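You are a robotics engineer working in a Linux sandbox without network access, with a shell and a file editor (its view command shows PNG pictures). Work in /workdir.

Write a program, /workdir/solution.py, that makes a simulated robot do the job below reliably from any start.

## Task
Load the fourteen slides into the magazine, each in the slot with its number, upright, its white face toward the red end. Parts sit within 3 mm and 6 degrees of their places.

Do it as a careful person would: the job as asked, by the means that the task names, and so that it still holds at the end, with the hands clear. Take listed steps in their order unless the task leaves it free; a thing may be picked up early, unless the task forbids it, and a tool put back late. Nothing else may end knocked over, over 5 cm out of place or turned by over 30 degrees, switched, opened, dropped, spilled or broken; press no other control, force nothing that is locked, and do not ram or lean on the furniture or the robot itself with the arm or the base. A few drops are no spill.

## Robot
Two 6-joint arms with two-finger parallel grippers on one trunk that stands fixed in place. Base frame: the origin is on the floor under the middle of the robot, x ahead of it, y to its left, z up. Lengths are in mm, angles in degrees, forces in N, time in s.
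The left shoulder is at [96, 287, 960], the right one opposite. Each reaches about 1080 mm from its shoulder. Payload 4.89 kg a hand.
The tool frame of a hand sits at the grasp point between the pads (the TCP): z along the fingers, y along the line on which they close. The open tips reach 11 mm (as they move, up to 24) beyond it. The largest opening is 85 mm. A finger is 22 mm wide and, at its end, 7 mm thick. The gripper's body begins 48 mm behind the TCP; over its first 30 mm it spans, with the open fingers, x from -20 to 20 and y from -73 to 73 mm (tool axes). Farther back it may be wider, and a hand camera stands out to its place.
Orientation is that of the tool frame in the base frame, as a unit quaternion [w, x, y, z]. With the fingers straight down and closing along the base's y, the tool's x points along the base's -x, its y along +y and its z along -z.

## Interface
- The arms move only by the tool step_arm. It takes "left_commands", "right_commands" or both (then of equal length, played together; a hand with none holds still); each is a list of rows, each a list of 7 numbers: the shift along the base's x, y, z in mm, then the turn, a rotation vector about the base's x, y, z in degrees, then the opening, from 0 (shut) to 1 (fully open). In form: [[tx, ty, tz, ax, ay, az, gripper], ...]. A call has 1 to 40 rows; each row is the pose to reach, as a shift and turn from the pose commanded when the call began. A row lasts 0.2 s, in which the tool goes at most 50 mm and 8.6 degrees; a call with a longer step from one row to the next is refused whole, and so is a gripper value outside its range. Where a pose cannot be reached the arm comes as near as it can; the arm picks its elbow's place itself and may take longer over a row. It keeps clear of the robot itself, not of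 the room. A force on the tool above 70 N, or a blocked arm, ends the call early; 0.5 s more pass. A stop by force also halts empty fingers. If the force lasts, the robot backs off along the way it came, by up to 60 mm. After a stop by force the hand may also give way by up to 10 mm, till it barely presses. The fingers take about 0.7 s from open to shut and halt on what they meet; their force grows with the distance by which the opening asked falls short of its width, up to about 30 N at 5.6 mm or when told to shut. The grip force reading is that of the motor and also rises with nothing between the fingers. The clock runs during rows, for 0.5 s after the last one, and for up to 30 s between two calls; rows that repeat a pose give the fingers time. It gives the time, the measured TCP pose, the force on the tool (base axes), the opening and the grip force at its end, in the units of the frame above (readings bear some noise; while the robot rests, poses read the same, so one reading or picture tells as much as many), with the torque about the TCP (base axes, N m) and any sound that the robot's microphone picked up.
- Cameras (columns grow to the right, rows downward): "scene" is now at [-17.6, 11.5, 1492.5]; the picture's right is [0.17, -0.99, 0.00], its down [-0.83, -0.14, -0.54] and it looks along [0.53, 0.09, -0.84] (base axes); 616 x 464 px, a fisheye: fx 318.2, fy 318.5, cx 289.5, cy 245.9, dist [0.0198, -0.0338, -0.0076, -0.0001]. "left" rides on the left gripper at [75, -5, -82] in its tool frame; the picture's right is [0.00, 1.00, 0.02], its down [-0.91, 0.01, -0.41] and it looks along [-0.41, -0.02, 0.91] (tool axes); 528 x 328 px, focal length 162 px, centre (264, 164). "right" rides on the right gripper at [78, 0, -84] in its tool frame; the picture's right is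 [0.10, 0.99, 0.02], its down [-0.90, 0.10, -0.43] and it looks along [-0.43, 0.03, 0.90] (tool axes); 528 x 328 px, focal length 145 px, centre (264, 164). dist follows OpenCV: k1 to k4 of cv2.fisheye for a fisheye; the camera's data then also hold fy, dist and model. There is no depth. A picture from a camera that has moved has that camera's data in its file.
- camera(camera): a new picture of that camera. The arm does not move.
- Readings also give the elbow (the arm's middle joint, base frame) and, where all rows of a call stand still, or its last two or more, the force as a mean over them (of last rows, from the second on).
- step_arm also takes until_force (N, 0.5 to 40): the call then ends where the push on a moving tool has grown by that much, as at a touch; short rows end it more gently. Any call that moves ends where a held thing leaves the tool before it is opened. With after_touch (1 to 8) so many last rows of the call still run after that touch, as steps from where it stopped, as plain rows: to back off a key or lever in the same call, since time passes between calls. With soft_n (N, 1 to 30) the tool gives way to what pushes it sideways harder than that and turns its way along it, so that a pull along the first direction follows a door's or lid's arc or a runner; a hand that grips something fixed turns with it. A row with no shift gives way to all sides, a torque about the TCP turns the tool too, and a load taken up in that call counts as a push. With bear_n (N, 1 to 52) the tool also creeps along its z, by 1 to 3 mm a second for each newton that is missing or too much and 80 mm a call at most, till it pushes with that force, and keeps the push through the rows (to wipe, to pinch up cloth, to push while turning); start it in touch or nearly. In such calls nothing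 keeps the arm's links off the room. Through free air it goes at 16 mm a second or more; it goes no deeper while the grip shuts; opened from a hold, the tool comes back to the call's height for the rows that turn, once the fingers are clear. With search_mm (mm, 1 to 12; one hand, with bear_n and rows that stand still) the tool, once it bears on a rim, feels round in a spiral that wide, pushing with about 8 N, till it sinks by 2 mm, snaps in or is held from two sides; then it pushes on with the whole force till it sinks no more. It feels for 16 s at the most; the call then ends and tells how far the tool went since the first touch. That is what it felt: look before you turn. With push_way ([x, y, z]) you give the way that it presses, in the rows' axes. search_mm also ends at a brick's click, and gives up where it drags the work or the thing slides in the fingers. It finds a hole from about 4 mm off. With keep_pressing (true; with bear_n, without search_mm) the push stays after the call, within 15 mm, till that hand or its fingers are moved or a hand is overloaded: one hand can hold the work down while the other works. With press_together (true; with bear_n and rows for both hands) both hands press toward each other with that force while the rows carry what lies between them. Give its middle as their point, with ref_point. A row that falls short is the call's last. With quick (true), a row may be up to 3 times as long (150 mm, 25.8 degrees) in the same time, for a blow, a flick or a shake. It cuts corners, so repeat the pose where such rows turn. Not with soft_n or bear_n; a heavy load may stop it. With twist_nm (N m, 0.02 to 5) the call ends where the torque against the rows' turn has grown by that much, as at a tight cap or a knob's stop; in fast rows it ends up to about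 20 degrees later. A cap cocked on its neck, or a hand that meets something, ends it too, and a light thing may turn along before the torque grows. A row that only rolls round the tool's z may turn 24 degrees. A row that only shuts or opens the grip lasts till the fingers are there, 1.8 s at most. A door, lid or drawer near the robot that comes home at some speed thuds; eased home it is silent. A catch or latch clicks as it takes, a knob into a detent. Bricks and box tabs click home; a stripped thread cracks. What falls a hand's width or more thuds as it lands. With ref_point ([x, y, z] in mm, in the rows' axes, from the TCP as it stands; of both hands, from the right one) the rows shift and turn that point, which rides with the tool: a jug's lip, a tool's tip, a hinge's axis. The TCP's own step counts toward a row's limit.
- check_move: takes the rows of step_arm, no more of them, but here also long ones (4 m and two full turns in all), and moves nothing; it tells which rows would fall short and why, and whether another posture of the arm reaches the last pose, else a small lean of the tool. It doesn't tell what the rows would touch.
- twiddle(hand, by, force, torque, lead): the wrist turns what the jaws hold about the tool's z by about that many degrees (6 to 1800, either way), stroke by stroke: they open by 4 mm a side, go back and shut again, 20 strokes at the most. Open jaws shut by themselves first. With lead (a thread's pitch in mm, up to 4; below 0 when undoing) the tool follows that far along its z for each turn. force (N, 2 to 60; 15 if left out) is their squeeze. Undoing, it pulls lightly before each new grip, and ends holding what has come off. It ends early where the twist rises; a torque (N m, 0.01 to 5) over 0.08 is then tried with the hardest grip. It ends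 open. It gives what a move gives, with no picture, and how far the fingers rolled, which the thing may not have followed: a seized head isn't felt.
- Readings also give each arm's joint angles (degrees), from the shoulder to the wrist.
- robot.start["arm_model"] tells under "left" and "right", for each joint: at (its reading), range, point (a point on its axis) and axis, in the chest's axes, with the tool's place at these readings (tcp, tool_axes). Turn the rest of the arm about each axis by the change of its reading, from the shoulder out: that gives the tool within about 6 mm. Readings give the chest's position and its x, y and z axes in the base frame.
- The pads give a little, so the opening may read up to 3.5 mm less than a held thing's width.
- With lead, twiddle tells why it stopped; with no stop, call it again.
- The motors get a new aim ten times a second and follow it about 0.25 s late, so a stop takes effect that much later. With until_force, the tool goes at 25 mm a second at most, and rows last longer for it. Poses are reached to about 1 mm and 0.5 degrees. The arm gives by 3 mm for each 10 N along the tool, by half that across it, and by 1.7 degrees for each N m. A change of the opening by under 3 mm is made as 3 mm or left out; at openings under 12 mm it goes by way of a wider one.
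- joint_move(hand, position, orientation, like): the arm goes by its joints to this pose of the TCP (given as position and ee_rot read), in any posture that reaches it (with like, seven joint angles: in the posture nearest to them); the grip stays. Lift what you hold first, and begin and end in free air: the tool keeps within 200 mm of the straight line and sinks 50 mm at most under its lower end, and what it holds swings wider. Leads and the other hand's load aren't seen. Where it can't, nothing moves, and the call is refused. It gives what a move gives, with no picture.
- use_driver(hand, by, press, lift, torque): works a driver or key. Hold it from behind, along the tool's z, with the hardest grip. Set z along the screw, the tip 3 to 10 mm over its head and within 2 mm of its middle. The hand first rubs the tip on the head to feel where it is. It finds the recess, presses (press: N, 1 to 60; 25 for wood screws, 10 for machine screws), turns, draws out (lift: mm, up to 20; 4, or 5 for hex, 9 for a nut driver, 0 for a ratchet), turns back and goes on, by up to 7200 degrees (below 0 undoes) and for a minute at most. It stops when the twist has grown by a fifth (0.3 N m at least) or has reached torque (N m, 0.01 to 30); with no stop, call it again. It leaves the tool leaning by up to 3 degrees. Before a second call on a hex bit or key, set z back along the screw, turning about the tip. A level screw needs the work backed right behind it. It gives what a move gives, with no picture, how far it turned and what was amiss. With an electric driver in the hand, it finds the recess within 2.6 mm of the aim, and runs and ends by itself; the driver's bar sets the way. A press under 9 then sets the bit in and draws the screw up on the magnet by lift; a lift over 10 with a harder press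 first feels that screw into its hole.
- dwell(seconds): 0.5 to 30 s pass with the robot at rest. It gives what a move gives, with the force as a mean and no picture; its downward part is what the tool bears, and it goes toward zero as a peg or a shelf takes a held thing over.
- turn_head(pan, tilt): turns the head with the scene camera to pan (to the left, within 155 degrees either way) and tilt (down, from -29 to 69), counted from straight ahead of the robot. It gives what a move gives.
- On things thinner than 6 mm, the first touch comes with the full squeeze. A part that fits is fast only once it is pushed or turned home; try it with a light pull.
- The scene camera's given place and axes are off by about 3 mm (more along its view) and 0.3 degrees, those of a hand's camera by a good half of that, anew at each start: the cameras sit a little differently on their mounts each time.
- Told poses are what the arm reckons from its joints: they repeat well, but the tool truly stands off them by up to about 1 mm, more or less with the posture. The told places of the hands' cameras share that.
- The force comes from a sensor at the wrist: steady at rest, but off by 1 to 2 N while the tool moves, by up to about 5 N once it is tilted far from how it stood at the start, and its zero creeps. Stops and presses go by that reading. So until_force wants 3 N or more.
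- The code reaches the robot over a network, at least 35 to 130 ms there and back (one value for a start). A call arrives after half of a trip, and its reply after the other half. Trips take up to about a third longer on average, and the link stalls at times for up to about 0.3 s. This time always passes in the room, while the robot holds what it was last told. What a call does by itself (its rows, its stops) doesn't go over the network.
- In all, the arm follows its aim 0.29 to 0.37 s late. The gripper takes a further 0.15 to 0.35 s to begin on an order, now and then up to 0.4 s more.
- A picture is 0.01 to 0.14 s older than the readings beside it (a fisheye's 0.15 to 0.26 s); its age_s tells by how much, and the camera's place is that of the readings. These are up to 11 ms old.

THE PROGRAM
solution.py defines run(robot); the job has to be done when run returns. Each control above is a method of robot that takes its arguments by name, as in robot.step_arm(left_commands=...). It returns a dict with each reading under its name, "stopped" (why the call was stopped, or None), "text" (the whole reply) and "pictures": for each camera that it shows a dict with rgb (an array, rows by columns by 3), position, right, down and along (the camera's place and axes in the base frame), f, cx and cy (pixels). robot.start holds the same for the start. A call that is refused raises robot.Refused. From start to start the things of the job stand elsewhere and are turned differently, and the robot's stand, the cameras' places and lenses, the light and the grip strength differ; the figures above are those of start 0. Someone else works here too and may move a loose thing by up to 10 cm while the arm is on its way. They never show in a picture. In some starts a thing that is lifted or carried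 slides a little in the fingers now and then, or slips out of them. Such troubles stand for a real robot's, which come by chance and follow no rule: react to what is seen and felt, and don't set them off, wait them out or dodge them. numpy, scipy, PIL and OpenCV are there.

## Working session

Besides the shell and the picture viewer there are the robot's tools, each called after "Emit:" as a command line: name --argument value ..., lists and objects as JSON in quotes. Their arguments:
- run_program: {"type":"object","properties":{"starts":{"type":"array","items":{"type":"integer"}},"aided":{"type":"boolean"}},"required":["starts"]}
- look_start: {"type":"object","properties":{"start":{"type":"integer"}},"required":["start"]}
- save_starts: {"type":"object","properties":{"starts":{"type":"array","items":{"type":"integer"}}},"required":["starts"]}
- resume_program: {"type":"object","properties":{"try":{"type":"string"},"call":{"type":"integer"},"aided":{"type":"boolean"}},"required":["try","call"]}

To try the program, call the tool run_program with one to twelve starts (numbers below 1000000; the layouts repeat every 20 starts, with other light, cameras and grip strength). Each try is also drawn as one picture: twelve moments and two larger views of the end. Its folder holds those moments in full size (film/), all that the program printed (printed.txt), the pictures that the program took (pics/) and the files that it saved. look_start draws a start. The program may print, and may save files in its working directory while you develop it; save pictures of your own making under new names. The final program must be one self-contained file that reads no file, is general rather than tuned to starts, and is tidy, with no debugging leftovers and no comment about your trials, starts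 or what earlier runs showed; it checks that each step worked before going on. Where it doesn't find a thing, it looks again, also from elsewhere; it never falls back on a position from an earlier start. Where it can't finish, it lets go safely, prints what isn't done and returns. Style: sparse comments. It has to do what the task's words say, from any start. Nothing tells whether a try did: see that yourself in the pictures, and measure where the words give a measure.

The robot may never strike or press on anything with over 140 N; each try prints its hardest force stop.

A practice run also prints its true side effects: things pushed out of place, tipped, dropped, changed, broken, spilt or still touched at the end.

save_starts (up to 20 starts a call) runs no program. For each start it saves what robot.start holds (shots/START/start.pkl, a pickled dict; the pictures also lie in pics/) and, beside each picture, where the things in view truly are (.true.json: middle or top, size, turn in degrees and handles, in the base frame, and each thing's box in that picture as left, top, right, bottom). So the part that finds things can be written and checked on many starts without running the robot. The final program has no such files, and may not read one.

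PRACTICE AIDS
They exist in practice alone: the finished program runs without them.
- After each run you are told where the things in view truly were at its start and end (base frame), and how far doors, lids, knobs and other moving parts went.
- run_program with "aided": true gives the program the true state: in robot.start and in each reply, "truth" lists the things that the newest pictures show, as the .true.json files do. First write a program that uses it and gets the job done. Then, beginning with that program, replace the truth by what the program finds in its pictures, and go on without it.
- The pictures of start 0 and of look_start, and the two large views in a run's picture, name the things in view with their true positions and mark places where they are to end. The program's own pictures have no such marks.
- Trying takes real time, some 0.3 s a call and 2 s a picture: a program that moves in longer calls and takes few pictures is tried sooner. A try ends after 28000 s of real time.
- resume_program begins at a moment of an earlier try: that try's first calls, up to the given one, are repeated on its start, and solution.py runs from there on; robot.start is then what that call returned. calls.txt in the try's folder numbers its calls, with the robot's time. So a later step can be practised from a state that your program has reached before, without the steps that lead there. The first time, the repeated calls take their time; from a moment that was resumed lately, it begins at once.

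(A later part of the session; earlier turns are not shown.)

View /workdir/m1.png

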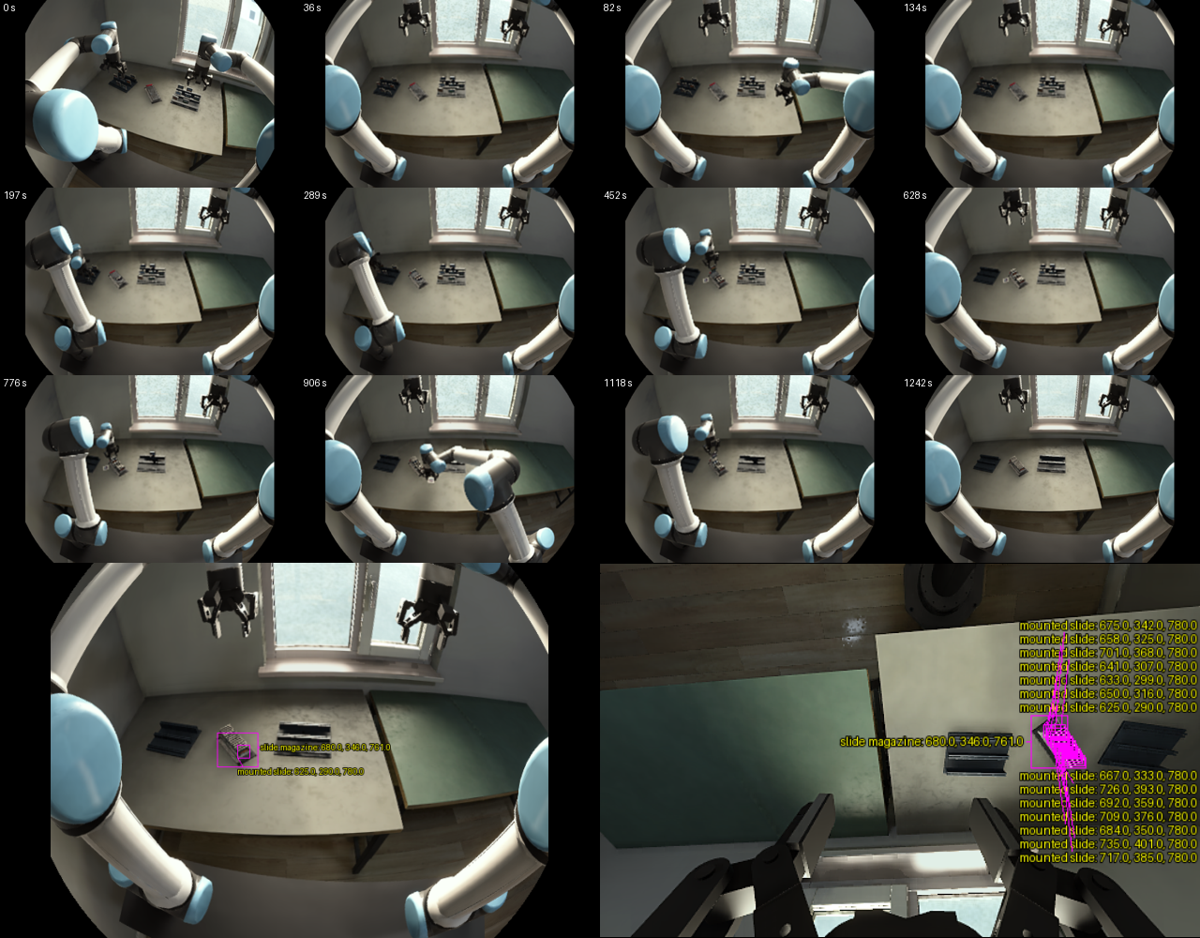

